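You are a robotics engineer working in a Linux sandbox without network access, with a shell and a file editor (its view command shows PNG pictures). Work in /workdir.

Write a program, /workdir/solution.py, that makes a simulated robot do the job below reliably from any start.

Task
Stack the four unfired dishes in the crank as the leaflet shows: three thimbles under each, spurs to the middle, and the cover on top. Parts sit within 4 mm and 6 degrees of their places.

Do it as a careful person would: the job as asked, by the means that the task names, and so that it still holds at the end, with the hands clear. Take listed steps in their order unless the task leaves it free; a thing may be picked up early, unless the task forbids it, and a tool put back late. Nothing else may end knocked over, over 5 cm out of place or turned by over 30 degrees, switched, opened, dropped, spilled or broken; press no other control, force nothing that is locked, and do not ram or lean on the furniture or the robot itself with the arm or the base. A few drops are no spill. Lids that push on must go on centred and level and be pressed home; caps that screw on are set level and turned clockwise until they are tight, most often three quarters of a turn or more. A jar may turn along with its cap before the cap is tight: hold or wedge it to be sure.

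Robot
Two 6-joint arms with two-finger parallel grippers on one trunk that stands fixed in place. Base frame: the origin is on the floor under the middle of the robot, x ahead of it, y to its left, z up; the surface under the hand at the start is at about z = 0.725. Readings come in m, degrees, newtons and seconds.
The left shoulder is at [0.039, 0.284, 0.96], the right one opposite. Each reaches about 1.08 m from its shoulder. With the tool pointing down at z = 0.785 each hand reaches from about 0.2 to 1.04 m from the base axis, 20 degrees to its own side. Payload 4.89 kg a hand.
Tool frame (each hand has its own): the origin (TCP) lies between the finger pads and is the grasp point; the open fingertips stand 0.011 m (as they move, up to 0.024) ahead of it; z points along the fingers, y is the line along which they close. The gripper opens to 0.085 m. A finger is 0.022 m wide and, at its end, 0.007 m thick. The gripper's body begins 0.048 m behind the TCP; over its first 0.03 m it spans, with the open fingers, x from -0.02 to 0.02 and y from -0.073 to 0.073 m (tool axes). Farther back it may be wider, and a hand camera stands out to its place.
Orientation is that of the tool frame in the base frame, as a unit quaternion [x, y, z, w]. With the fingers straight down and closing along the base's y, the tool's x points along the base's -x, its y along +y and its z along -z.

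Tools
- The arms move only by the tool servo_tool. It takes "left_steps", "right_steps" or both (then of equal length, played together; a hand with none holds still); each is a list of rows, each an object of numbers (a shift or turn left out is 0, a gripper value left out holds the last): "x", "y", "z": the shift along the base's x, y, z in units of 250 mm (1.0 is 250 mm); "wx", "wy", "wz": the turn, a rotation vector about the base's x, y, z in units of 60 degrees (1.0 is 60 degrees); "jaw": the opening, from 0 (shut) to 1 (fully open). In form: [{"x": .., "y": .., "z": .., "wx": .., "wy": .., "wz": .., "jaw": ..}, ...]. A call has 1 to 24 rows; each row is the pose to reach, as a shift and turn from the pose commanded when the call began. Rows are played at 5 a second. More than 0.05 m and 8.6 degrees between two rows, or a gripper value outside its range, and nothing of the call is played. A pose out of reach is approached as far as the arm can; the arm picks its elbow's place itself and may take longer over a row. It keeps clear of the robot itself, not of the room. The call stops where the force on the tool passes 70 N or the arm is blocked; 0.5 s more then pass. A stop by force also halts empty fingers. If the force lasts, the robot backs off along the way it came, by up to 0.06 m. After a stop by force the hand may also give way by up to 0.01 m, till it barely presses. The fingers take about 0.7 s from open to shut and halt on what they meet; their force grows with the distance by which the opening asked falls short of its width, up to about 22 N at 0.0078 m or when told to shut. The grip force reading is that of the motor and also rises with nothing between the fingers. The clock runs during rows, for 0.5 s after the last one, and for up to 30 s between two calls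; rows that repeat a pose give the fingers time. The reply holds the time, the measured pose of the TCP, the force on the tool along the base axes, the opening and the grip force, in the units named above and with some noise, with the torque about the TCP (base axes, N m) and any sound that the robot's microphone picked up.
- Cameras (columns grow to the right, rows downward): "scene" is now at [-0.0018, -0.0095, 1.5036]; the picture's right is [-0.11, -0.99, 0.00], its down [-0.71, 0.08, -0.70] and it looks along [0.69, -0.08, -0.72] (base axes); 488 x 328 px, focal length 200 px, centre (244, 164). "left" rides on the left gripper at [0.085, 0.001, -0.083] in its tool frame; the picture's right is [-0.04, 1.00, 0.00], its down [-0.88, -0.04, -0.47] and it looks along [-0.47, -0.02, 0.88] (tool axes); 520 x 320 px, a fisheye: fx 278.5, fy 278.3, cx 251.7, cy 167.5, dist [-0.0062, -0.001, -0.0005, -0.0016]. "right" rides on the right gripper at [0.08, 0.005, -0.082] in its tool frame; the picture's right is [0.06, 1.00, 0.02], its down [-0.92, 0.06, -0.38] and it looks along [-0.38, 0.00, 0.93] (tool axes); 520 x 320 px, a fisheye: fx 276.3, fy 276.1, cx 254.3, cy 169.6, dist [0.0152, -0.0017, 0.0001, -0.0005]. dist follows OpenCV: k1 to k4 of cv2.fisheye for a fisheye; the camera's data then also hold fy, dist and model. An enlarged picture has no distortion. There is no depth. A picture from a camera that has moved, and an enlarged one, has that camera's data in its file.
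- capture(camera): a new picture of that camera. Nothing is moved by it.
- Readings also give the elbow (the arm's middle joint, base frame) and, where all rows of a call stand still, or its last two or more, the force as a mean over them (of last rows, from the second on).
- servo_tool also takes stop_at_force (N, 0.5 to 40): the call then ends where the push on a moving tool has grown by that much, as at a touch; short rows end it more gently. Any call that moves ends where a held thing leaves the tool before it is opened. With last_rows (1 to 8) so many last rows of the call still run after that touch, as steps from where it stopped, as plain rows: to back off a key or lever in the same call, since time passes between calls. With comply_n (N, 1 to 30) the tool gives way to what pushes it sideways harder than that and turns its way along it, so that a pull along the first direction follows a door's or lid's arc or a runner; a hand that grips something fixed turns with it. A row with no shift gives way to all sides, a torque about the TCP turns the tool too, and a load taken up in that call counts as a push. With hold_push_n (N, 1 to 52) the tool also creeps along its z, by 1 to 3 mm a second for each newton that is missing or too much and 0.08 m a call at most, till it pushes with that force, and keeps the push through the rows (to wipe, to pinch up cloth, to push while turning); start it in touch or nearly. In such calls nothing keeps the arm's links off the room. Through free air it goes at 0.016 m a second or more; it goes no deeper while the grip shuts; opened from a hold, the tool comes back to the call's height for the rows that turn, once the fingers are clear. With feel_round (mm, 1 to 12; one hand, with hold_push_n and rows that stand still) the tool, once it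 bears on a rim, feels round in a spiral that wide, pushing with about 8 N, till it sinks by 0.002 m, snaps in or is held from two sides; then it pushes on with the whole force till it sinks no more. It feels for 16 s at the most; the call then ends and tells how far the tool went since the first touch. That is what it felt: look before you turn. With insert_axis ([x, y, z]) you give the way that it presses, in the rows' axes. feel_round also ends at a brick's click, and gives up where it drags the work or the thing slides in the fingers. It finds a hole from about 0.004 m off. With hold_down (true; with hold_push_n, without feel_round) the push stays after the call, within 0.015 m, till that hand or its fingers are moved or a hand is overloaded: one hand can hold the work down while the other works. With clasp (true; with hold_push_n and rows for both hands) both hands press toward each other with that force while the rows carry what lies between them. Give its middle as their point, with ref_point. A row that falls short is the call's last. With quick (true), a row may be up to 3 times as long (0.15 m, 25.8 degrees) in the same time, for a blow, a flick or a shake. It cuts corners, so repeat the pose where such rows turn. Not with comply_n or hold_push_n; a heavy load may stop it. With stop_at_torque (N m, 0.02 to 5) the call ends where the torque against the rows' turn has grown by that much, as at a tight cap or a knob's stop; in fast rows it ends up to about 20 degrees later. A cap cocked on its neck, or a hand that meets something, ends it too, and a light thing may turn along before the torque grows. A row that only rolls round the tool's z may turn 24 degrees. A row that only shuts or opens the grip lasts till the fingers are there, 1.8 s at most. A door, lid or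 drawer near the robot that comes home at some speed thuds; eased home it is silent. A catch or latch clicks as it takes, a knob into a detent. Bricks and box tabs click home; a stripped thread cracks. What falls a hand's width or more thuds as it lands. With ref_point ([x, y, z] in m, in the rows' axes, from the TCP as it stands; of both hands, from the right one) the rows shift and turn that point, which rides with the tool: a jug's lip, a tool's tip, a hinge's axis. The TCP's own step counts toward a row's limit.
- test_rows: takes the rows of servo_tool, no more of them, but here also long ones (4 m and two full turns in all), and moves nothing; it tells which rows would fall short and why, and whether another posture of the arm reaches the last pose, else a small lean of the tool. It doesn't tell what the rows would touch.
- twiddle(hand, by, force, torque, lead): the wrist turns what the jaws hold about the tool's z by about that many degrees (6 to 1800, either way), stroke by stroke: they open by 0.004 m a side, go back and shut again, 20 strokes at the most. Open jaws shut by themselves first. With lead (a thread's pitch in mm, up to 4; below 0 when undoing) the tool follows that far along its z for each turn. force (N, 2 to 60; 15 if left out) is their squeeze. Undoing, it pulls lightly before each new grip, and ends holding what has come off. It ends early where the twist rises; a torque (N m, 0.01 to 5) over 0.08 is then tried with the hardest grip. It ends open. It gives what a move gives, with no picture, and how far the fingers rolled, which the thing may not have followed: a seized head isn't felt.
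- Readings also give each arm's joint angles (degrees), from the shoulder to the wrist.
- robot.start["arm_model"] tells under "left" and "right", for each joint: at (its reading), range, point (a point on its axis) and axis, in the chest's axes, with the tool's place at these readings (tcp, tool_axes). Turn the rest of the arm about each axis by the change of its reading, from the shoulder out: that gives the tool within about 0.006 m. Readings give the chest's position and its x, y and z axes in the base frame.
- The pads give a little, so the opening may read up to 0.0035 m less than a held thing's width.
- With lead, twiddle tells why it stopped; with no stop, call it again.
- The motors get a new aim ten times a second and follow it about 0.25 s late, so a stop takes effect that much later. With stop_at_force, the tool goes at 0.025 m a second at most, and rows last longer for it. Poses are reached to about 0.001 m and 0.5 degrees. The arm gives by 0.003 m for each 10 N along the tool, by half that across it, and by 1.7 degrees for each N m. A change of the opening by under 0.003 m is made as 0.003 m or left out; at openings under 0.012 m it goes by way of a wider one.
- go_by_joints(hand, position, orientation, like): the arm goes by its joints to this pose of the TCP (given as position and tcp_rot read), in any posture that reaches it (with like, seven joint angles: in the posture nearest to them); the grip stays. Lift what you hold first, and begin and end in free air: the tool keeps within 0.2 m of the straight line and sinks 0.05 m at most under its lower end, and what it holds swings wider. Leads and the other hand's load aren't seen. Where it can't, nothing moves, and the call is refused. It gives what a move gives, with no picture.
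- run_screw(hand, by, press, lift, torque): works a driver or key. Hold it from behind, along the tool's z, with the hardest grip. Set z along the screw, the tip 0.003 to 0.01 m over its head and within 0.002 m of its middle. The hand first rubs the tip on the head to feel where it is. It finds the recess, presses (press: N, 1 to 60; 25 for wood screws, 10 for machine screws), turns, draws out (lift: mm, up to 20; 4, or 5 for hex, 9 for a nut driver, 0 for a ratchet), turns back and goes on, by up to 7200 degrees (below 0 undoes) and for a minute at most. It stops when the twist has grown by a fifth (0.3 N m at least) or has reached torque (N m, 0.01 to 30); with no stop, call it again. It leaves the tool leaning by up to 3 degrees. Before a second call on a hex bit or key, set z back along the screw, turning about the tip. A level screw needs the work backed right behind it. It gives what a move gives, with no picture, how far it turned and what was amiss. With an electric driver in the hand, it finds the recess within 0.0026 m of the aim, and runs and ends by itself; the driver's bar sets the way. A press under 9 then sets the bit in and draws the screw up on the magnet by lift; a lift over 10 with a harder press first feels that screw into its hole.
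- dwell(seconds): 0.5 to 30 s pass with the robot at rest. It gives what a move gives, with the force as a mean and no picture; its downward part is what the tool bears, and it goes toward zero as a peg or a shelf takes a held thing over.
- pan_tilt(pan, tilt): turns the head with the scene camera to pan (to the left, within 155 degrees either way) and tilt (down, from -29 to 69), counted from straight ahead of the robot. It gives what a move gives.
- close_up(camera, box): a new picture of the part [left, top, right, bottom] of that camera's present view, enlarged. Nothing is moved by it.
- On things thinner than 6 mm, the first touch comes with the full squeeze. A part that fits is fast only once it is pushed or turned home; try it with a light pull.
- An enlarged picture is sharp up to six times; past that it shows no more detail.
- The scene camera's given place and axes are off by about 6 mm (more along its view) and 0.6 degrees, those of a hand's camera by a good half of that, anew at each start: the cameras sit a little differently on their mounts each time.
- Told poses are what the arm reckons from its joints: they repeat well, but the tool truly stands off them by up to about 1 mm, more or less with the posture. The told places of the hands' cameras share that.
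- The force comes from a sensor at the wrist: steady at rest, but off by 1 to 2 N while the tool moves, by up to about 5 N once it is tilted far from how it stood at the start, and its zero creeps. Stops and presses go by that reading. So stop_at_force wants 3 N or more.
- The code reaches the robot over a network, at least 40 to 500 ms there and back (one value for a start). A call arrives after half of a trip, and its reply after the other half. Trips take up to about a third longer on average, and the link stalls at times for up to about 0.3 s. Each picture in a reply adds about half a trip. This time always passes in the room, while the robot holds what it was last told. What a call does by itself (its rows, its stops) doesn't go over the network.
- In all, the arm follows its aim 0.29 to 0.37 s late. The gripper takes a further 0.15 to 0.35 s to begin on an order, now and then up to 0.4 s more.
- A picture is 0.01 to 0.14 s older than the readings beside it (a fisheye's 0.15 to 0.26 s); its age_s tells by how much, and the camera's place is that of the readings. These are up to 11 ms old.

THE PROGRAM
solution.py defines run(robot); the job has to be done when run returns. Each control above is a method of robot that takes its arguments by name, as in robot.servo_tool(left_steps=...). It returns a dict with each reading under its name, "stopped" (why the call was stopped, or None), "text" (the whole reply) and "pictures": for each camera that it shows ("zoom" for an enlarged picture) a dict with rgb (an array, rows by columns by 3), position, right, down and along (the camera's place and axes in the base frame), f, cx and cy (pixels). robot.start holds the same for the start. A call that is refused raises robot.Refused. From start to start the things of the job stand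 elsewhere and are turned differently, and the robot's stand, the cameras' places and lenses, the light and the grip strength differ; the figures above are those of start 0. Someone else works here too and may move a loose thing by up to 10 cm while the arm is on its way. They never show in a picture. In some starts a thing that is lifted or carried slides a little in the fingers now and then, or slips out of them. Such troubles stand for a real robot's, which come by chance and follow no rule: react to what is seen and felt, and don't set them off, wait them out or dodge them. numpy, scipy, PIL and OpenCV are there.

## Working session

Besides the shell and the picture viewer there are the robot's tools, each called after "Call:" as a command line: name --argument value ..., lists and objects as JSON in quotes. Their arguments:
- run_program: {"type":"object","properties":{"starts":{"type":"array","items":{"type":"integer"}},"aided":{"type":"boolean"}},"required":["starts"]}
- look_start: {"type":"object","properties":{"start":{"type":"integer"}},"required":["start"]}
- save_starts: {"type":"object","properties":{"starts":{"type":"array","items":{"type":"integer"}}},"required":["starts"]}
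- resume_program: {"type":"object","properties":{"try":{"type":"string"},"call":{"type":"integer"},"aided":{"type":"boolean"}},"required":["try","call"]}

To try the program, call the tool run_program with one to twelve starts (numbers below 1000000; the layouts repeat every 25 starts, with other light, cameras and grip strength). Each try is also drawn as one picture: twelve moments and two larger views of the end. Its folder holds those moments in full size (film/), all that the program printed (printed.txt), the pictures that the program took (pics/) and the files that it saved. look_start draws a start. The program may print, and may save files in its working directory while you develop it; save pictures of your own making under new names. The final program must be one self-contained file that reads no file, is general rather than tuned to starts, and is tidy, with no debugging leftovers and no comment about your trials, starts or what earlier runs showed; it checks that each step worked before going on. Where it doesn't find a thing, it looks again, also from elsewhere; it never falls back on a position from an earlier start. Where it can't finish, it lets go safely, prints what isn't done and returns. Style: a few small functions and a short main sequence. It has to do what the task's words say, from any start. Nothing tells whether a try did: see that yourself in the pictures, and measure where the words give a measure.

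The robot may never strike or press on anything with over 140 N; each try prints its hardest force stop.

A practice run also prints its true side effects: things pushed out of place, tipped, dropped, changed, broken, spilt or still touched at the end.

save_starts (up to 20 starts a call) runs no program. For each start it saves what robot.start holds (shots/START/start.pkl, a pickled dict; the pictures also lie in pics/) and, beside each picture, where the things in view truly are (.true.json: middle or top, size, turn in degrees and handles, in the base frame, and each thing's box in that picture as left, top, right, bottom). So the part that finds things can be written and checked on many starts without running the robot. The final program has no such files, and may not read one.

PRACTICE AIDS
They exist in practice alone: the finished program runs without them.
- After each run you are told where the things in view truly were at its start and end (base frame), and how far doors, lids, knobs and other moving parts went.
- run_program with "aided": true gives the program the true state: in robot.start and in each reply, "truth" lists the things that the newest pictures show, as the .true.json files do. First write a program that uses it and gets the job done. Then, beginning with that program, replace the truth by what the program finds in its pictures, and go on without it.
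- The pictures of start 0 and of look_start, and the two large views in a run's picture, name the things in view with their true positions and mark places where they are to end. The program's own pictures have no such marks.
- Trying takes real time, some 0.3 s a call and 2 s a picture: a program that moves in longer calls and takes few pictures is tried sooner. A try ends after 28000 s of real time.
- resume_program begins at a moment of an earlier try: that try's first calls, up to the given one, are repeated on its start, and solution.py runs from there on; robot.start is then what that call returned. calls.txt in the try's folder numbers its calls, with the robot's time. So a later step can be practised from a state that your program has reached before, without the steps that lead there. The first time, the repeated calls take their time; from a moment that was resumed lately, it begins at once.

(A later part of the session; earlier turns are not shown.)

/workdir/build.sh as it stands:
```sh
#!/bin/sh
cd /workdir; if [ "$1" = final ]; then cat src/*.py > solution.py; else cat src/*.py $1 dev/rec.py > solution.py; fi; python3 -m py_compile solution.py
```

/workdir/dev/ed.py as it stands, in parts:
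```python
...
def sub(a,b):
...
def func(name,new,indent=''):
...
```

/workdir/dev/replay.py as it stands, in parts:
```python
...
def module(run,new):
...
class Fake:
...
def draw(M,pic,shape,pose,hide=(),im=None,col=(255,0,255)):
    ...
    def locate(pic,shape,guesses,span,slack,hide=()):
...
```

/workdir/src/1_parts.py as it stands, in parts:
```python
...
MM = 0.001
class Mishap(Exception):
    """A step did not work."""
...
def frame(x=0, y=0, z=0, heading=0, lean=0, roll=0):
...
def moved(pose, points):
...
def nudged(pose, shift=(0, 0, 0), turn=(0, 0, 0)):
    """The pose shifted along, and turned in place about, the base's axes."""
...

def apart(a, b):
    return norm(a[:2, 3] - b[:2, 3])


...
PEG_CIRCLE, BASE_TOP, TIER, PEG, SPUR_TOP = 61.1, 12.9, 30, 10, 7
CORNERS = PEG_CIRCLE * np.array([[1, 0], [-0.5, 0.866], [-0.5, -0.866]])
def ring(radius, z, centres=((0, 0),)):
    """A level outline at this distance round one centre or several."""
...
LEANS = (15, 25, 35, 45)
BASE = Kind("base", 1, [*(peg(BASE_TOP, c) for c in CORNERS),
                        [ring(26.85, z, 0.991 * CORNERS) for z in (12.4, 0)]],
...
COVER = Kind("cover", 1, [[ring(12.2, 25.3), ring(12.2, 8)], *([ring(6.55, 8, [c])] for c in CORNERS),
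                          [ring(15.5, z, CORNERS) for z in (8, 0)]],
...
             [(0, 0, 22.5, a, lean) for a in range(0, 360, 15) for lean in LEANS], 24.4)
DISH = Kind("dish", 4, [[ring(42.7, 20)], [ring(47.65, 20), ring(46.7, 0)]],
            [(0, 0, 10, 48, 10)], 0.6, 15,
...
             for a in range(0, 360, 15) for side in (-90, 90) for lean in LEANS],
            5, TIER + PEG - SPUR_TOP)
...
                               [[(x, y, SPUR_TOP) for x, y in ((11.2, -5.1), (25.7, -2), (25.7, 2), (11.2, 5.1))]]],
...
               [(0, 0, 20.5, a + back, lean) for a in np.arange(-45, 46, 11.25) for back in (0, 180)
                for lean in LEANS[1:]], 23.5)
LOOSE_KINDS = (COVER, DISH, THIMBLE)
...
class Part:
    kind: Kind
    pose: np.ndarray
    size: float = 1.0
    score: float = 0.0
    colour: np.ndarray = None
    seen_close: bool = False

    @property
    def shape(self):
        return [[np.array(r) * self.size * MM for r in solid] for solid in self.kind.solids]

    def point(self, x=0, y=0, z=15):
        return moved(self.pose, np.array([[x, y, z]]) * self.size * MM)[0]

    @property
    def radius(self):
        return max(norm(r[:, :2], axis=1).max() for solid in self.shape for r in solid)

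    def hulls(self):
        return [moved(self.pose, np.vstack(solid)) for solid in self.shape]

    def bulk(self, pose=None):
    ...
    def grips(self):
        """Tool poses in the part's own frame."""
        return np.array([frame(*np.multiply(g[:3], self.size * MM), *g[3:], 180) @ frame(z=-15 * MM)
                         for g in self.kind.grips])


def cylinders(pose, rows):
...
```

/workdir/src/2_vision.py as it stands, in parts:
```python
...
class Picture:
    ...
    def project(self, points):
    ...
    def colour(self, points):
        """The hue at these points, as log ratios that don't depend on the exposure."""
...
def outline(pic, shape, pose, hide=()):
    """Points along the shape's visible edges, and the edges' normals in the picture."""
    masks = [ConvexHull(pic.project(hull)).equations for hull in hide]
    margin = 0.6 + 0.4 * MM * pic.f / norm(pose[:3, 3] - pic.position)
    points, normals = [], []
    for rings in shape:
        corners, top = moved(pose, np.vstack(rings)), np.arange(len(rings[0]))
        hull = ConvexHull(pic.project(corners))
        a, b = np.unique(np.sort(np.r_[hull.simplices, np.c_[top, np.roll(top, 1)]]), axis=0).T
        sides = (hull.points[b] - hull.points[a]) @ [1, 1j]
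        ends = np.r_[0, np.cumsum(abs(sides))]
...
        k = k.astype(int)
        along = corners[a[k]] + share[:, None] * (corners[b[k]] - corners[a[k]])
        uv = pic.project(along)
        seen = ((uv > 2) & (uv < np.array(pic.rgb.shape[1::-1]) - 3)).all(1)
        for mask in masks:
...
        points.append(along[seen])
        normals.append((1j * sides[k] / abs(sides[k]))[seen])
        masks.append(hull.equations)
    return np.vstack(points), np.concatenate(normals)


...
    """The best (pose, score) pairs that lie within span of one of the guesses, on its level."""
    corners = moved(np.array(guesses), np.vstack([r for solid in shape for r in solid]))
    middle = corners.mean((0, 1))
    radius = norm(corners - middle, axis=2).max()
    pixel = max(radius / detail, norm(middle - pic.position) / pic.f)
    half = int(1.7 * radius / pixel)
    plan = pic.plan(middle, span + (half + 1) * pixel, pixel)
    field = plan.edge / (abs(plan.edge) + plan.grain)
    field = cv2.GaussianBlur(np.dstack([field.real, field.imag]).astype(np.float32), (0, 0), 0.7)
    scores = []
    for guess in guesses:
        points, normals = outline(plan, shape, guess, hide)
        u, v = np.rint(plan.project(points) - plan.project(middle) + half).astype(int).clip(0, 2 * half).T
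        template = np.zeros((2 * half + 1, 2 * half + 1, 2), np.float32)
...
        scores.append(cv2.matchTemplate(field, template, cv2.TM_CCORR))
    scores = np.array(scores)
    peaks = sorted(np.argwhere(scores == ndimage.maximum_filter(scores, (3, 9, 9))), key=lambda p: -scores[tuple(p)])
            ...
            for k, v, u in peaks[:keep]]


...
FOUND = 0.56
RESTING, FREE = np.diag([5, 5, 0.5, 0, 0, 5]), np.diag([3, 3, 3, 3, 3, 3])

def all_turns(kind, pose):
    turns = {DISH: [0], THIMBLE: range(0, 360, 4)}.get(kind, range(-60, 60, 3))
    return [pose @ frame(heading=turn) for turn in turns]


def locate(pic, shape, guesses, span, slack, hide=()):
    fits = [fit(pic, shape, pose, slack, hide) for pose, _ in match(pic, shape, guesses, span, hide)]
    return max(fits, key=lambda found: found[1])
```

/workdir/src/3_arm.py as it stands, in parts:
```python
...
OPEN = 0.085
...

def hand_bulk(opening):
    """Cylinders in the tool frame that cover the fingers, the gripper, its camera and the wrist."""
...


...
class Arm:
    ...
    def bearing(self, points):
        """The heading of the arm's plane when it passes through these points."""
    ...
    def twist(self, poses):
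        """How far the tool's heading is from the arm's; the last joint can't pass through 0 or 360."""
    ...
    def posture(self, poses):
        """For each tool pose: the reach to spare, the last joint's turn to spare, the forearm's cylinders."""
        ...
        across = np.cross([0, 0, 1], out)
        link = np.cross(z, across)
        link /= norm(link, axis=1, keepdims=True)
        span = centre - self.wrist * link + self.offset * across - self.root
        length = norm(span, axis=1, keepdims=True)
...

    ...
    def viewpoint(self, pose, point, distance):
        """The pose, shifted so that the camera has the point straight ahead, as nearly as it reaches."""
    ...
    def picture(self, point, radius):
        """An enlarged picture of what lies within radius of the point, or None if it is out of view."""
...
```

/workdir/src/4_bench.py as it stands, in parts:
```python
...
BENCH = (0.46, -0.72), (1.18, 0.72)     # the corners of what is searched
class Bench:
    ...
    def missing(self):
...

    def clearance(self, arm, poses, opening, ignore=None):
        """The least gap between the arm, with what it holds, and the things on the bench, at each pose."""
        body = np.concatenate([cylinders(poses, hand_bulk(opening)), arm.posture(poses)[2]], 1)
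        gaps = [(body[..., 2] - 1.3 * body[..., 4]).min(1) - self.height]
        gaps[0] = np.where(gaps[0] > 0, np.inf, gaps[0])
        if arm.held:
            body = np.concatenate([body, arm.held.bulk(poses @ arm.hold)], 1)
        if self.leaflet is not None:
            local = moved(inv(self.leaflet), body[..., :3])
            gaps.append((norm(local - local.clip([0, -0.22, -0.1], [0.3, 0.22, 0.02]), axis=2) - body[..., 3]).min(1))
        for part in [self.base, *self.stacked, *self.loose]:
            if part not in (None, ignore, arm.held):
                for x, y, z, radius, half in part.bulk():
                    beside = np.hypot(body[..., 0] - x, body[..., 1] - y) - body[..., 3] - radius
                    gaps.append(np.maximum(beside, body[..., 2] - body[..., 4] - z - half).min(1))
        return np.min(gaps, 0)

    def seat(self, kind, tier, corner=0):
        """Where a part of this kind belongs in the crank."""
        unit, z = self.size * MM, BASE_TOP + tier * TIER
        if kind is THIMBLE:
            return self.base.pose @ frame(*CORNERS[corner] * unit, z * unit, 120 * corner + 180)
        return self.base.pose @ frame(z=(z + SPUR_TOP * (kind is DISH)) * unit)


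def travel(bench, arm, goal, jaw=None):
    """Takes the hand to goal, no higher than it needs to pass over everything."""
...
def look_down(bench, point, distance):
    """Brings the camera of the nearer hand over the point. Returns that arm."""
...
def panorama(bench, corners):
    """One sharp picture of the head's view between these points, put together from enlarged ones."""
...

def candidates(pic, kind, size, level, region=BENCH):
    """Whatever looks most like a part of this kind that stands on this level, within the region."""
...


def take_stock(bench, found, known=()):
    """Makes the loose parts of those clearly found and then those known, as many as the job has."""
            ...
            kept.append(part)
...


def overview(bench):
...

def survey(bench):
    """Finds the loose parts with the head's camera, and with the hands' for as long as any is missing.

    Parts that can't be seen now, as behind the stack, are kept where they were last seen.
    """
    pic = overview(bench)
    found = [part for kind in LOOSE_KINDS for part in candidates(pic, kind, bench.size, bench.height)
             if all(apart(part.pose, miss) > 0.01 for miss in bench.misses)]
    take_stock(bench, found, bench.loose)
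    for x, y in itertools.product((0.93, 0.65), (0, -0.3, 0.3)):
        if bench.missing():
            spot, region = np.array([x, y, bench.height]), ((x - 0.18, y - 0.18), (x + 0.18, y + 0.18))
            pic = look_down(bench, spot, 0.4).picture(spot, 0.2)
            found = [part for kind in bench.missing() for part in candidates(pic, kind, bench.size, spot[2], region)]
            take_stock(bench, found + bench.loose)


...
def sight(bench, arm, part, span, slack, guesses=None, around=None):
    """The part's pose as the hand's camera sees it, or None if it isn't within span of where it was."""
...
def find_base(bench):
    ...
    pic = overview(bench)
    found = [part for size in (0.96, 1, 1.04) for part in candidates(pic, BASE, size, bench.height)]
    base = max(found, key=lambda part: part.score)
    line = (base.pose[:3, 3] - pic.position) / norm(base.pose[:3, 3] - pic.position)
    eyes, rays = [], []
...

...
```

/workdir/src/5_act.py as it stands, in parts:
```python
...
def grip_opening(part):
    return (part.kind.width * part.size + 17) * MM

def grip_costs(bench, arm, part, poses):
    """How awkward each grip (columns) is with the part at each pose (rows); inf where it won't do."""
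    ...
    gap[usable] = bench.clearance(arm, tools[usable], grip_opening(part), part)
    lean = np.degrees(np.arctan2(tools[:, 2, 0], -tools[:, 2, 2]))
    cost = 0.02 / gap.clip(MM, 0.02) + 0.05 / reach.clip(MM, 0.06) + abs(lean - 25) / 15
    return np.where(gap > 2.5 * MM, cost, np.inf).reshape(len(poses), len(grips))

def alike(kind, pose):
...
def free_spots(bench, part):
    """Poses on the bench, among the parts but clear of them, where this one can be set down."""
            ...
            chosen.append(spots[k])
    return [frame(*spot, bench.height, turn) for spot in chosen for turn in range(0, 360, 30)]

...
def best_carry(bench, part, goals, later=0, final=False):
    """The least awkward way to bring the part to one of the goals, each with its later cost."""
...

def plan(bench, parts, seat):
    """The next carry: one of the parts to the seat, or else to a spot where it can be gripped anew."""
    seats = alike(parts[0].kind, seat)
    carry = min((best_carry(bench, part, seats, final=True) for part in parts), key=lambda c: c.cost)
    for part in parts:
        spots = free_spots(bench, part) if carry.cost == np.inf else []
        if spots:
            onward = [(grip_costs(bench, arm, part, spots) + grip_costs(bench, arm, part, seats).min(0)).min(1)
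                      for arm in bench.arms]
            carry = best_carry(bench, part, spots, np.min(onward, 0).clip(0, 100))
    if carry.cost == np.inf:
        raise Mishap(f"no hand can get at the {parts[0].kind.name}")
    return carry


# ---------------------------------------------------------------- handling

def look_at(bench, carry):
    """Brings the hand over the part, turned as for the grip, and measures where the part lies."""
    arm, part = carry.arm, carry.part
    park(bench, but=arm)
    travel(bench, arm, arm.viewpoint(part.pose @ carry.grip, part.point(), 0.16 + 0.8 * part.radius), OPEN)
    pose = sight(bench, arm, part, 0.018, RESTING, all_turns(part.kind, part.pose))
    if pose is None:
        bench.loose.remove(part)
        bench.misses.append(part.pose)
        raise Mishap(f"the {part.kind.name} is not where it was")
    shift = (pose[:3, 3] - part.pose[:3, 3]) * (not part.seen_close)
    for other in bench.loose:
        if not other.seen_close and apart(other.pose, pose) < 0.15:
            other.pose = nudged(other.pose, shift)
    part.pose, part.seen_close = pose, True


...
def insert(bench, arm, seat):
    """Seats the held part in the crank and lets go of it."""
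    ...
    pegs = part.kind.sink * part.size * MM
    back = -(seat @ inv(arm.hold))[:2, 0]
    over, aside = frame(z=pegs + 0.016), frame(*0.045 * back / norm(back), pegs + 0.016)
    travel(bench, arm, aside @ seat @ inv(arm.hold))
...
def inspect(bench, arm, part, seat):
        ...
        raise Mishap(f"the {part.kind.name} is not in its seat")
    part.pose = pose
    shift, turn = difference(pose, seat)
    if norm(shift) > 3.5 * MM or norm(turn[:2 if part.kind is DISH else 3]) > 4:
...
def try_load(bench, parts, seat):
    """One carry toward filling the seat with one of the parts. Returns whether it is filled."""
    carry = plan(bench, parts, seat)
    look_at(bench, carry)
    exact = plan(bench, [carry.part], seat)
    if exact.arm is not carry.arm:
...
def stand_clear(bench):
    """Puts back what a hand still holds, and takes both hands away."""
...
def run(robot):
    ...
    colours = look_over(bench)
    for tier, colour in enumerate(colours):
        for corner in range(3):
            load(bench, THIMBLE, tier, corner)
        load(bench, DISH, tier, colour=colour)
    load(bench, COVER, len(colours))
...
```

```bash
cd /workdir && cat > /tmp/e.py <<'EOF'
import sys; sys.path.insert(0,'dev')
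from ed import *
sub("    field = plan.edge / (abs(plan.edge) + plan.grain)\n","""    strength = abs(plan.edge) + 1e-9
    crisp = np.maximum(strength - cv2.GaussianBlur(strength, (0, 0), 2), 0)
    field = plan.edge / strength * crisp / (crisp + plan.grain + 0.2 * strength)
""")
sub("""               [(0, 0, 20.5, a + back, lean) for a in np.arange(-45, 46, 11.25) for back in (0, 180)
                for lean in LEANS[1:]], 23.5)""","""               [(0, 0, 20.5, flat + back, lean) for flat in (-33.75, -11.25, 11.25, 33.75) for back in (0, 180)
                for lean in LEANS[1:]], 23.2)
FALLEN_GRIPS = [(-4, 0, 21, 0, lean) for lean in (52, 58, 64, 70)] + [(-x, 0, 19, 0, 90) for x in (4, 12.5)]""")
sub("                         for g in self.kind.grips])","                         for g in (FALLEN_GRIPS if self.fallen else self.kind.grips)])")
sub("""    def hulls(self):
        return [moved(self.pose, np.vstack(solid))""","""    @property
    def fallen(self):
        return self.kind is THIMBLE and self.pose[2, 2] < 0.7

    def hulls(self):
        return [moved(self.pose, np.vstack(solid))""")
sub("[(0, 0, 10, 48, 10)], 0.6, 15,","[(0, 0, 3, 47, 3)] + [(*spot, 3, 10) for spot in ring(45, 10)], 0.6, 15,")
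sub("""        corners, top = moved(pose, np.vstack(rings)), np.arange(len(rings[0]))
""","""        facing = moved(inv(pose), [pic.position])[0, 2] > rings[0][0][2]
        corners, top = moved(pose, np.vstack(rings if facing else rings[::-1])), np.arange(len(rings[0]))
""")
func('all_turns','''
def all_turns(kind, pose):
    """The pose, turned about the upright through its middle in every way that looks different."""
    middle = moved(pose, [(0, 0, 15 * MM)])[0]
    turns = {DISH: [0], THIMBLE: range(0, 360, 5)}.get(kind, range(-60, 60, 3))
    return [frame(*middle, turn) @ frame(*-middle) @ pose for turn in turns]


def stances(kind, tumbled):
    """How a part may rest on a level: as it should, or after a fall."""
    if not tumbled:
        return [frame()] if kind is THIMBLE else all_turns(kind, frame())
    if kind is THIMBLE:
        return [frame(0, 0, 12 * MM, turn, -91.5) @ frame(z=-15 * MM) for turn in range(0, 360, 10)]
    return [frame(0, 0, tilt * 0.8 * MM, turn, tilt) for tilt in range(6, 43, 6) for turn in range(0, 360, 30)]
''')
func('candidates','''
def candidates(pic, kind, size, level, region, tumbled=False):
    """Whatever looks most like a part of this kind that rests on this level, within the region."""
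    shape, rough = Part(kind, None, size).shape, []
    body, span = (shape[:2], 0.09) if kind is THIMBLE else (shape, 0.18)
    for x, y in itertools.product(*(np.arange(low + span, high, 2 * span) for low, high in zip(*region))):
        rough += match(pic, body, frame(x, y, level) @ stances(kind, tumbled), span + 0.003, detail=28, keep=12)
    best = []
    for pose, _ in sorted(rough, key=lambda found: -found[1]):
        if len(best) < 2 * kind.count + 4 and sum(apart(pose, other) < 0.02 for other in best) <= tumbled:
            best.append(pose)
    found = [locate(pic, shape, all_turns(kind, pose), 0.004, FREE if tumbled else RESTING) for pose in best]
    return [Part(kind, pose, size, score - 0.05 * tumbled,
                 pic.colour(moved(pose, ring(20, 15) * MM)) - pic.colour(moved(pose, ring(75, 0) * MM)))
            for pose, score in found]


def recognise(bench, pic, kinds, level, region):
    """The loose parts in the picture, the clearest first. Those stacked or drawn on the leaflet don't count."""
    searches = [(kind, False) for kind in kinds] + [(kind, True) for kind in kinds if kind is not COVER]
    found = []
    for part in (p for kind, tumbled in searches for p in candidates(pic, kind, bench.size, level, region, tumbled)):
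        _, across, ahead = moved(inv(bench.leaflet), [part.point()])[0]
        ray = unit(part.point() - pic.position)
        stacked = any(norm(np.cross(p.point() - pic.position, ray)) < 0.018 for p in bench.stacked if p.kind is part.kind)
        if part.score > FOUND and not stacked and (ahead > 0 or abs(across) > 0.24):
            found.append(part)
    return sorted(found, key=lambda part: -part.score)
''')
func('take_stock','''
def take_stock(bench, parts):
    """Makes these the loose parts: as many as the job has, first come first, and none twice."""
    bench.loose = []
    for part in parts:
        others = [p for p in bench.loose if p.kind in (part.kind, COVER)]
        if part.kind in bench.missing() and all(norm(p.point() - part.point()) > 0.8 * part.radius for p in others):
            bench.loose.append(part)
''')
func('survey','''
def survey(bench):
    """Finds the loose parts with the head's camera, and with the hands' for as long as any is missing.

    Parts that can't be seen now, as behind the stack, are kept where they were last seen.
    """
    found = recognise(bench, overview(bench), LOOSE_KINDS, bench.height, BENCH)
    take_stock(bench, [p for p in found if all(apart(p.pose, miss) > 0.005 for miss in bench.misses)] + bench.loose)
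    floor = bench.seat(THIMBLE, len(bench.stacked) // 4)[2, 3]
    spots = [(*bench.base.pose[:2, 3], floor + z) for z in (-0.015, 0.005)]
    for x, y, z in spots + list(itertools.product((0.93, 0.65), (0, -0.3, 0.3), [bench.height])):
        if bench.missing():
            pic = look_down(bench, np.array([x, y, z]), 0.38).picture((x, y, z), 0.2)
            region = (x - 0.18, y - 0.18), (x + 0.18, y + 0.18)
            take_stock(bench, bench.loose + recognise(bench, pic, bench.missing(), z, region))
''')
sub("def apart(a, b):","def unit(vector):\n    return vector / norm(vector, axis=-1, keepdims=True)\n\n\ndef apart(a, b):")
sub("""        link = np.cross(z, across)
        link /= norm(link, axis=1, keepdims=True)
""","""        link = unit(np.cross(z, across))
""")
sub("line = (base.pose[:3, 3] - pic.position) / norm(base.pose[:3, 3] - pic.position)","line = unit(base.pose[:3, 3] - pic.position)")
sub("candidates(pic, BASE, size, bench.height)","candidates(pic, BASE, size, bench.height, BENCH)")
sub("""    back = -(seat @ inv(arm.hold))[:2, 0]
    over, aside = frame(z=pegs + 0.016), frame(*0.045 * back / norm(back), pegs + 0.016)""","""    back = -unit((seat @ inv(arm.hold))[:2, 0])
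    over, aside = frame(z=pegs + 0.016), frame(*0.045 * back, pegs + 0.016)""")
sub("part.size + 17) * MM","part.size + 12) * MM")
sub("+ abs(lean - 25) / 15\n","+ abs(lean - 25) / 15 + 10 * abs(tools[:, 2, 1])\n")
sub("""    return [frame(*spot, bench.height, turn) for spot in chosen for turn in range(0, 360, 30)]""",
"""    ways = [frame(heading=turn) for turn in range(0, 360, 30)] + stances(THIMBLE, True)[::3] * part.fallen
    return [frame(*spot, bench.height) @ way for spot in chosen for way in ways]""")
func('plan','''
def plan(bench, parts, seat):
    """The next carry: one of the parts to the seat, or else to a spot where it can be gripped anew."""
    seats = alike(parts[0].kind, seat)
    carries = [best_carry(bench, part, seats, final=True) for part in parts if not part.fallen]
    for part in parts:
        spots = free_spots(bench, part) if all(carry.cost == np.inf for carry in carries) else []
        if spots and part.fallen:
            carries.append(best_carry(bench, part, spots, [100 * (1 - spot[2, 2]) for spot in spots]))
        elif spots:
            onward = [(grip_costs(bench, arm, part, spots) + grip_costs(bench, arm, part, seats).min(0)).min(1)
                      for arm in bench.arms]
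            carries.append(best_carry(bench, part, spots, np.min(onward, 0).clip(0, 100)))
    return min((carry for carry in carries if carry.cost < np.inf), key=lambda carry: carry.cost, default=None)


def choose(bench, parts, seat):
    """Plans for what can least wait: parts in the crank, tumbled ones, those that the stack will hide."""
    groups = ([p for p in parts if p.pose[2, 3] > bench.height + 0.004],
              [p for p in parts if p.pose[0, 3] > bench.base.pose[0, 3] - 0.03], parts)
    in_crank = [p for p in parts if apart(p.pose, bench.base.pose) < 0.075 and p.pose[2, 3] > bench.height + 0.008]
    for group in filter(None, [in_crank] if in_crank else groups):
        carry = plan(bench, group, seat)
        if carry:
            return carry
    raise Mishap("the next part is not to be seen, or no hand can get at it")
''')
sub("    carry = plan(bench, parts, seat)\n    look_at","    carry = choose(bench, parts, seat)\n    look_at")
sub("exact = plan(bench, [carry.part], seat)","exact = choose(bench, [carry.part], seat)")
sub('''    travel(bench, arm, arm.viewpoint(part.pose @ carry.grip, part.point(), 0.16 + 0.8 * part.radius), OPEN)
    pose = sight(bench, arm, part, 0.018, RESTING, all_turns(part.kind, part.pose))
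''','''    tool = part.pose @ carry.grip
    aim = frame(heading=arm.bearing(tool[:3, 3]) + arm.twist(tool), lean=max(lean_of(tool), 25), roll=180)
    travel(bench, arm, arm.viewpoint(aim, part.point(), 0.16 + 0.8 * part.radius), OPEN)
    guesses = [frame(z=z * MM) @ pose for z in (0, 6, 12, 18) for pose in all_turns(part.kind, part.pose)]
    pose = sight(bench, arm, part, 0.018, FREE, guesses)
''')
sub('''    shift = (pose[:3, 3] - part.pose[:3, 3]) * (not part.seen_close)
    for other in bench.loose:
        if not other.seen_close and apart(other.pose, pose) < 0.15:
            other.pose = nudged(other.pose, shift)
    part.pose, part.seen_close = pose, True
''','''    part.pose = pose
''')
sub("    seen_close: bool = False\n","")
sub("    lean = np.degrees(np.arctan2(tools[:, 2, 0], -tools[:, 2, 2]))\n","")
sub("abs(lean - 25) / 15","abs(lean_of(tools) - 25) / 15")
sub("def hand_bulk(opening):",'''def lean_of(tool):
    """How far the fingers lean from the vertical, with the camera on top."""
    return np.degrees(np.arctan2(tool[..., 2, 0], -tool[..., 2, 2]))


def hand_bulk(opening):''')
func('load','''
def wanted(bench, kind, colours):
    """The loose parts that may go in next. colours are those of the dishes that are yet to be stacked."""
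    parts = [part for part in bench.loose if part.kind is kind]
    if kind is not DISH or not parts:
        return parts
    pairs = linear_sum_assignment(norm(colours[:, None] - [part.colour for part in parts], axis=2) ** 2)
    return [parts[k] for turn, k in zip(*pairs) if turn == 0]


def load(bench, kind, tier, corner=0, colours=None):
    for _ in range(8):
        try:
            if try_load(bench, wanted(bench, kind, colours), bench.seat(kind, tier, corner)):
                return
        except Mishap as trouble:
            print(f"{trouble}; looking again")
            stand_clear(bench)
            survey(bench)
    raise Mishap("gave up")
''')
sub("load(bench, DISH, tier, colour=colour)","load(bench, DISH, tier, colours=colours[tier:])")
sub("for tier, colour in enumerate(colours):","for tier in range(len(colours)):")
func('clearance','''
    def clearance(self, arm, poses, opening, ignore=None):
        """The least gap (0.03 at most) between the arm, with what it holds, and other things, at each pose."""
        body = np.concatenate([cylinders(poses, hand_bulk(opening)), arm.posture(poses)[2]], 1)
        gaps = np.where((body[..., 2] - 1.3 * body[..., 4] > self.height).all(1), 0.03, 0)
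        if arm.held:
            body = np.concatenate([body, arm.held.bulk(poses @ arm.hold)], 1)
        if self.leaflet is not None:
            local = moved(inv(self.leaflet), body[..., :3])
            off_sheet = norm(local - local.clip([0, -0.22, -0.1], [0.3, 0.22, 0.02]), axis=2)
            gaps = np.minimum(gaps, (off_sheet - body[..., 3]).min(1))
        for part in [self.base, *self.stacked, *self.loose]:
            if part not in (None, ignore, arm.held):
                x, y, z, radius, half = part.bulk().T
                near = (body[..., 2] - body[..., 4] < max(z + half) + 0.03) & (
                    norm(body[..., :2] - part.pose[:2, 3], axis=2) - body[..., 3] < 0.12)
                close = body[near][:, None]
                beside = np.hypot(close[..., 0] - x, close[..., 1] - y) - close[..., 3] - radius
                above = close[..., 2] - close[..., 4] - z - half
                np.minimum.at(gaps, near.nonzero()[0], np.maximum(beside, above).min(1))
        return gaps
''','    ')
sub("""        unit, z = self.size * MM, BASE_TOP + tier * TIER
        if kind is THIMBLE:
            return self.base.pose @ frame(*CORNERS[corner] * unit, z * unit, 120 * corner + 180)
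        return self.base.pose @ frame(z=(z + SPUR_TOP * (kind is DISH)) * unit)""","""        scale, z = self.size * MM, BASE_TOP + tier * TIER
        if kind is THIMBLE:
            return self.base.pose @ frame(*CORNERS[corner] * scale, z * scale, 120 * corner + 180)
        return self.base.pose @ frame(z=(z + SPUR_TOP * (kind is DISH)) * scale)""")
sub("stances(THIMBLE, True)[::3] * part.fallen","(stances(THIMBLE, True)[::3] if part.fallen else [])")
EOF
python3 /tmp/e.py; ./build.sh
cat > dev/sv2.py <<'EOF'
"""sv2.py RUN CALL... : thimble/dish candidates, upright and tumbled, in the panorama that ends at CALL"""
import sys,pickle
sys.path.insert(0,'dev')
from replay import *
M=module(None,True); run=sys.argv[1]; R=Fake(run)
for call in map(int,sys.argv[2:]):
    R.i=max(i for i in range(call) if R.log[i][0]=='capture'); b=M.Bench(R)
    pic=M.panorama(b,[(x,y,0.72) for x in (0.46,1.18) for y in (-0.72,0.72)]); truth=R.truth
    tb=[t for t in truth if 'base' in t['name']][0]; size=tb['size'][0]/0.1595; h=tb['foot_top_z'][0]; im=None
    for kind in (M.THIMBLE,M.DISH):
      for tum in (False,True):
        t0=time.time(); ps=sorted(M.candidates(pic,kind,size,h,M.BENCH,tum),key=lambda p:-p.score); out=[]
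        for p in ps[:16]:
            t=min(truth,key=lambda t:np.linalg.norm(pic.project(np.array(t['centre']))-pic.project(p.point())))
            near=np.linalg.norm(pic.project(np.array(t['centre']))-pic.project(p.point()))<30
            out.append('%.2f%s'%(p.score,(t['name'].split()[1][0]+str(t['tilt'])) if near else '?'))
            if p.score>0.5 and tum: im=draw(M,pic,p.shape,p.pose,im=im)
        print(call,kind.name,tum,'%.0fs'%(time.time()-t0),*out)
    if im is not None: Image.fromarray(im).save(f'v/sv_{call}.png')
EOF
python3 dev/sv2.py 018_start8 250 303
```

```text
250 thimble False 5s 0.77t0 0.77t0 0.76t0 0.74t0 0.73t0 0.69t0 0.64t0 0.57t0 0.52t0 0.50t0 0.44? 0.44? 0.43? 0.43? 0.42t0 0.37?
250 thimble True 11s 0.64t92 0.58? 0.57t0 0.55t0 0.53? 0.53? 0.51? 0.49? 0.49? 0.47t0 0.47? 0.47? 0.45t0 0.45? 0.44? 0.44?
250 dish False 0s 0.77d0 0.74? 0.69d0 0.60d0 0.32? 0.31? 0.29? 0.27? 0.26? 0.25t0 0.25d0 0.19?
250 dish True 5s 0.62? 0.60d0 0.58? 0.56d0 0.56? 0.51d0 0.51d0 0.50d0 0.48? 0.46d0 0.37b0 0.32d0
303 thimble False 5s 0.79t0 0.76t0 0.73t0 0.73t0 0.70t0 0.65t0 0.60t0 0.56t0 0.53t0 0.48? 0.46? 0.43? 0.43? 0.41t0 0.40? 0.37?
303 thimble True 11s 0.65t92 0.60t0 0.60? 0.55t0 0.53? 0.51? 0.49t0 0.49? 0.49? 0.48? 0.46? 0.46t0 0.45? 0.44? 0.44t0 0.43?
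303 dish False 0s 0.75? 0.74d0 0.72d0 0.60d0 0.32? 0.31? 0.28? 0.27? 0.26? 0.25d0 0.24t0 0.19?
303 dish True 5s 0.68? 0.62? 0.61d0 0.59? 0.58? 0.57d0 0.52d0 0.51d0 0.48? 0.47d0 0.44b0 0.28?
```

```bash
cd /workdir && cat build.sh && cat src/1_parts.py src/2_vision.py
```

```text
#!/bin/sh
cd /workdir; if [ "$1" = final ]; then cat src/*.py > solution.py; else cat src/*.py $1 dev/rec.py > solution.py; fi; python3 -m py_compile solution.py
"""Loads the dish crank: four tiers of three thimbles and a dish, then the cover.

Parts are found by fitting edge models to enlarged pictures. The fingers lean, with the hand's
camera on top, which gives them reach and a view from above. Poses are 4 x 4 matrices in metres,
angles are in degrees, and the parts' shapes are in millimetres at their nominal size.
"""
import itertools
from dataclasses import dataclass

import cv2
import numpy as np
from numpy.linalg import inv, norm
from scipy import ndimage
from scipy.optimize import linear_sum_assignment
from scipy.spatial import ConvexHull
from scipy.spatial.transform import Rotation

MM = 0.001


class Mishap(Exception):
    """A step did not work."""


# ---------------------------------------------------------------- poses

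def frame(x=0, y=0, z=0, heading=0, lean=0, roll=0):
    pose = np.eye(4)
    pose[:3, :3] = Rotation.from_euler("ZYX", [heading, -lean, roll], degrees=True).as_matrix()
    pose[:3, 3] = x, y, z
    return pose


def moved(pose, points):
    return np.asarray(points) @ np.swapaxes(pose[..., :3, :3], -1, -2) + pose[..., None, :3, 3]


def nudged(pose, shift=(0, 0, 0), turn=(0, 0, 0)):
    """The pose shifted along, and turned in place about, the base's axes."""
    out = pose.copy()
    out[:3, :3] = Rotation.from_rotvec(turn, degrees=True).as_matrix() @ pose[:3, :3]
    out[:3, 3] += shift
    return out


def difference(pose, start):
    """The shift and the turn that lead from start to pose."""
    turn = Rotation.from_matrix(pose[:3, :3] @ start[:3, :3].T)
    return pose[:3, 3] - start[:3, 3], turn.as_rotvec(degrees=True)


def unit(vector):
    return vector / norm(vector, axis=-1, keepdims=True)


def apart(a, b):
    return norm(a[:2, 3] - b[:2, 3])


# ---------------------------------------------------------------- the parts

PEG_CIRCLE, BASE_TOP, TIER, PEG, SPUR_TOP = 61.1, 12.9, 30, 10, 7
CORNERS = PEG_CIRCLE * np.array([[1, 0], [-0.5, 0.866], [-0.5, -0.866]])


def ring(radius, z, centres=((0, 0),)):
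    """A level outline at this distance round one centre or several."""
    angles = np.radians(np.arange(5, 360, 10))
    out, centres = np.c_[np.cos(angles), np.sin(angles)], np.array(centres)
    return np.c_[centres[np.argmax(out @ centres.T, 1)] + radius * out, np.full(len(out), z)]


def peg(z, centre=(0, 0)):
    return [ring(4, z + PEG, [centre]), ring(5.9, z + 7.7, [centre]), ring(5.9, z, [centre])]


def plate_bulk(radius, top):
    return [(*corner * out, top / 2, radius + 31 * (1 - out), top / 2)
            for corner in CORNERS for out in (0.25, 0.65, 1)]


@dataclass(eq=False)
class Kind:
    name: str
    count: int
    solids: list        # convex pieces from the top down, each a list of rings from the top down
    bulk: list          # upright cylinders (x, y, z, radius, half height) to keep clear of
    sure: float         # the share of its edges by which it is known
    period: int         # the turn after which it looks the same
    grips: list = ()    # (x, y, z, heading, lean) of the middle of the pads
    width: float = 0    # between the pads
    sink: float = PEG   # how far below the tips of the pegs it sits in the crank


LEANS = (15, 25, 35, 45)
BASE = Kind("base", 1, [*(peg(BASE_TOP, c) for c in CORNERS),
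                        [ring(26.85, z, 0.991 * CORNERS) for z in (12.4, 0)]],
            plate_bulk(27, BASE_TOP) + [(*c, 18, 6, 5) for c in CORNERS], 0.55, 120)
COVER = Kind("cover", 1, [[ring(12.2, 25.3), ring(12.2, 8)], *([ring(6.55, 8, [c])] for c in CORNERS),
                          [ring(15.5, z, CORNERS) for z in (8, 0)]],
             plate_bulk(16, 8) + [(0, 0, 17, 13, 9)], 0.55, 120,
             [(0, 0, 22.5, a, lean) for a in range(0, 360, 15) for lean in LEANS], 24.4)
DISH = Kind("dish", 4, [[ring(42.7, 20)], [ring(47.65, 20), ring(46.7, 0)]],
            [(0, 0, 3, 47, 3)] + [(*spot, 3, 10) for spot in ring(45, 10)], 0.6, 15,
            [(45 * np.cos(np.radians(a)), 45 * np.sin(np.radians(a)), 21, a + side, lean)
             for a in range(0, 360, 15) for side in (-90, 90) for lean in LEANS],
            5, TIER + PEG - SPUR_TOP)
THIMBLE = Kind("thimble", 12, [peg(TIER), [ring(11.43, TIER), ring(12.3, 0)],
                               [[(x, y, SPUR_TOP) for x, y in ((11.2, -5.1), (25.7, -2), (25.7, 2), (11.2, 5.1))]]],
               [(0, 0, 12, 12.5, 12), (0, 0, 18, 12.5, 12), (0, 0, 34, 6, 6), (19, 0, 4, 7, 3)], 0.48, 360,
               [(0, 0, 20.5, flat + back, lean) for flat in (-33.75, -11.25, 11.25, 33.75) for back in (0, 180)
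                for lean in LEANS[1:]], 23.2)
FALLEN_GRIPS = [(-4, 0, 21, 0, lean) for lean in (52, 58, 64, 70)] + [(-x, 0, 19, 0, 90) for x in (4, 12.5)]
LOOSE_KINDS = (COVER, DISH, THIMBLE)
SHEET = [[[(0, 0.21, 0), (0.299, 0.21, 0), (0.299, -0.21, 0), (0, -0.21, 0)]]]


@dataclass(eq=False)
class Part:
    kind: Kind
    pose: np.ndarray
    size: float = 1.0
    score: float = 0.0
    colour: np.ndarray = None

    @property
    def shape(self):
        return [[np.array(r) * self.size * MM for r in solid] for solid in self.kind.solids]

    def point(self, x=0, y=0, z=15):
        return moved(self.pose, np.array([[x, y, z]]) * self.size * MM)[0]

    @property
    def radius(self):
        return max(norm(r[:, :2], axis=1).max() for solid in self.shape for r in solid)

    @property
    def fallen(self):
        return self.kind is THIMBLE and self.pose[2, 2] < 0.7

    def hulls(self):
        return [moved(self.pose, np.vstack(solid)) for solid in self.shape]

    def bulk(self, pose=None):
        return cylinders(self.pose if pose is None else pose, np.array(self.kind.bulk) * self.size * MM)

    def grips(self):
        """Tool poses in the part's own frame."""
        return np.array([frame(*np.multiply(g[:3], self.size * MM), *g[3:], 180) @ frame(z=-15 * MM)
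                         for g in (FALLEN_GRIPS if self.fallen else self.kind.grips)])


def cylinders(pose, rows):
    centres = moved(pose, rows[:, :3])
    return np.concatenate([centres, np.broadcast_to(rows[:, 3:], (*centres.shape[:-1], 2))], -1)


# ---------------------------------------------------------------- vision

class Picture:
    """A pinhole picture with its edges, as complex numbers at twice the gradient's angle."""

    def __init__(self, rgb, position, axes, f, centre):
        self.rgb, self.position, self.axes, self.f = rgb, position, axes, f
        self.matrix = np.array([[f, 0, centre[0]], [0, f, centre[1]], [0, 0, 1]]) @ axes
        soft = cv2.GaussianBlur(np.sqrt(rgb.astype(np.float32) + 10), (0, 0), 0.9) / 32
        self.edge = ((cv2.Scharr(soft, -1, 1, 0) + 1j * cv2.Scharr(soft, -1, 0, 1)) ** 2).sum(2)
        self.grain = max(6 * np.median(abs(self.edge[::3, ::3])), 0.004)

    @classmethod
    def of(cls, data, shift=0):
        axes = np.array([data["right"], data["down"], data["along"]])
        return cls(data["rgb"], data["position"] + shift, axes, data["f"], (data["cx"] - 0.5, data["cy"] - 0.5))

    def project(self, points):
        p = (points - self.position) @ self.matrix.T
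        return p[..., :2] / p[..., 2:]

    def on_level(self, uv, z):
        ray = np.linalg.solve(self.matrix, [*uv, 1])
        return self.position + ray * (z - self.position[2]) / ray[2]

    def colour(self, points):
        """The hue at these points, as log ratios that don't depend on the exposure."""
        u, v = np.rint(self.project(points)).astype(int).clip(0, np.array(self.rgb.shape[1::-1]) - 1).T
        level = np.log(np.median(self.rgb[v, u], 0) + 5)
        return level - level.mean()

    def plan(self, middle, half, pixel):
        """A square round middle as the camera would see it if it looked straight down."""
        n, f, axes = int(2 * half / pixel), (self.position[2] - middle[2]) / pixel, np.diag([1.0, -1, -1])
        u, v = n / 2 - (axes @ (middle - self.position))[:2] / pixel
        fine = np.array([[3 * f, 0, 3 * u + 1], [0, 3 * f, 3 * v + 1], [0, 0, 1]]) @ axes
        rgb = cv2.warpPerspective(self.rgb, fine @ inv(self.matrix), (3 * n, 3 * n),
                                  borderMode=cv2.BORDER_REPLICATE)
        return Picture(cv2.resize(rgb, (n, n), interpolation=cv2.INTER_AREA), self.position, axes, f, (u, v))


def outline(pic, shape, pose, hide=()):
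    """Points along the shape's visible edges, and the edges' normals in the picture."""
    masks = [ConvexHull(pic.project(hull)).equations for hull in hide]
    margin = 0.6 + 0.4 * MM * pic.f / norm(pose[:3, 3] - pic.position)
    points, normals = [], []
    for rings in shape:
        facing = moved(inv(pose), [pic.position])[0, 2] > rings[0][0][2]
        corners, top = moved(pose, np.vstack(rings if facing else rings[::-1])), np.arange(len(rings[0]))
        hull = ConvexHull(pic.project(corners))
        a, b = np.unique(np.sort(np.r_[hull.simplices, np.c_[top, np.roll(top, 1)]]), axis=0).T
        sides = (hull.points[b] - hull.points[a]) @ [1, 1j]
        ends = np.r_[0, np.cumsum(abs(sides))]
        share, k = np.modf(np.interp(np.arange(1, ends[-1], 2), ends, range(len(ends))))
        k = k.astype(int)
        along = corners[a[k]] + share[:, None] * (corners[b[k]] - corners[a[k]])
        uv = pic.project(along)
        seen = ((uv > 2) & (uv < np.array(pic.rgb.shape[1::-1]) - 3)).all(1)
        for mask in masks:
            seen &= (uv @ mask[:, :2].T + mask[:, 2]).max(1) > margin
        points.append(along[seen])
        normals.append((1j * sides[k] / abs(sides[k]))[seen])
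        masks.append(hull.equations)
    return np.vstack(points), np.concatenate(normals)


def match(pic, shape, guesses, span, hide=(), detail=80, keep=3):
    """The best (pose, score) pairs that lie within span of one of the guesses, on its level."""
    corners = moved(np.array(guesses), np.vstack([r for solid in shape for r in solid]))
    middle = corners.mean((0, 1))
    radius = norm(corners - middle, axis=2).max()
    pixel = max(radius / detail, norm(middle - pic.position) / pic.f)
    half = int(1.7 * radius / pixel)
    plan = pic.plan(middle, span + (half + 1) * pixel, pixel)
    strength = abs(plan.edge) + 1e-9
    crisp = np.maximum(strength - cv2.GaussianBlur(strength, (0, 0), 2), 0)
    field = plan.edge / strength * crisp / (crisp + plan.grain + 0.2 * strength)
    field = cv2.GaussianBlur(np.dstack([field.real, field.imag]).astype(np.float32), (0, 0), 0.7)
    scores = []
    for guess in guesses:
        points, normals = outline(plan, shape, guess, hide)
        u, v = np.rint(plan.project(points) - plan.project(middle) + half).astype(int).clip(0, 2 * half).T
        template = np.zeros((2 * half + 1, 2 * half + 1, 2), np.float32)
        np.add.at(template, (v, u), np.c_[(normals ** 2).real, (normals ** 2).imag] / np.sqrt(len(u) + 1))
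        scores.append(cv2.matchTemplate(field, template, cv2.TM_CCORR))
    scores = np.array(scores)
    peaks = sorted(np.argwhere(scores == ndimage.maximum_filter(scores, (3, 9, 9))), key=lambda p: -scores[tuple(p)])
    return [(nudged(guesses[k], plan.on_level((u + half, v + half), middle[2]) - middle), scores[k, v, u])
            for k, v, u in peaks[:keep]]


def nearest_edges(pic, points, normals, reach):
    """How many pixels along its normal each point's edge lies, and how clear that edge is (0 to 1)."""
    steps = np.arange(-int(reach) - 2, int(reach) + 3)
    at = (pic.project(points) @ [1, 1j])[:, None] + normals[:, None] * steps
    edge = ndimage.map_coordinates(pic.edge, [at.imag, at.real], order=1)
    edge = np.sqrt(np.maximum((edge * normals[:, None].conj() ** 2).real, 0) / pic.grain)
    before, here, after, steps = edge[:, :-2], edge[:, 1:-1], edge[:, 2:], steps[1:-1]
    offset = steps + ((after - before) / np.maximum(4 * here - 2 * before - 2 * after, 1e-6)).clip(-1, 1)
    peak = here * ((here >= before) & (here > after))
    best = np.arange(len(peak)), np.argmax(peak / (peak + 3) / (1 + (steps / reach) ** 2), 1)
    return offset[best], peak[best] ** 2 / (peak[best] ** 2 + 1)


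def fit(pic, shape, guess, slack, hide=()):
    """Pulls the shape onto the picture's edges. Returns its pose and the share of its edges found.

    Each row of slack is a way it may move: a likely shift (mm) along and turn about the base's axes.
    """
    pose, total, slack = guess, np.zeros(6), slack * [MM, MM, MM, 1, 1, 1]
    extent = np.ptp(pic.project(moved(pose, np.vstack([solid[0] for solid in shape]))), axis=0).max()
    for share in (0.03, 0.024, 0.018, 0.012, 0.008, 0.008):
        reach = max(share * extent, 2.5)
        points, normals = outline(pic, shape, pose, hide)
        if len(points) < 25:
            return guess, 0
        offset, weight = nearest_edges(pic, points, normals, reach)
        weight /= 1 + (2 * offset / reach) ** 4
        motions = slack[:, None, :3] + np.cross(np.radians(slack[:, None, 3:]), points - pose[:3, 3])
        flow = pic.project(points + 0.01 * motions) - pic.project(points)
        slope = (100 * flow @ [1, 1j] * normals.conj()).real
        total += np.linalg.solve(slope * weight @ slope.T + 4 * np.eye(6), slope @ (weight * offset) - 4 * total)
        pose = nudged(guess, *np.split(total @ slack, 2))
    return pose, weight.mean()


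FOUND = 0.56
RESTING, FREE = np.diag([5, 5, 0.5, 0, 0, 5]), np.diag([3, 3, 3, 3, 3, 3])


def all_turns(kind, pose):
    """The pose, turned about the upright through its middle in every way that looks different."""
    middle = moved(pose, [(0, 0, 15 * MM)])[0]
    turns = {DISH: [0], THIMBLE: range(0, 360, 5)}.get(kind, range(-60, 60, 3))
    return [frame(*middle, turn) @ frame(*-middle) @ pose for turn in turns]


def stances(kind, tumbled):
    """How a part may rest on a level: as it should, or after a fall."""
    if not tumbled:
        return [frame()] if kind is THIMBLE else all_turns(kind, frame())
    if kind is THIMBLE:
        return [frame(0, 0, 12 * MM, turn, -91.5) @ frame(z=-15 * MM) for turn in range(0, 360, 10)]
    return [frame(0, 0, tilt * 0.8 * MM, turn, tilt) for tilt in range(6, 43, 6) for turn in range(0, 360, 30)]


def locate(pic, shape, guesses, span, slack, hide=()):
    fits = [fit(pic, shape, pose, slack, hide) for pose, _ in match(pic, shape, guesses, span, hide)]
    return max(fits, key=lambda found: found[1])
```

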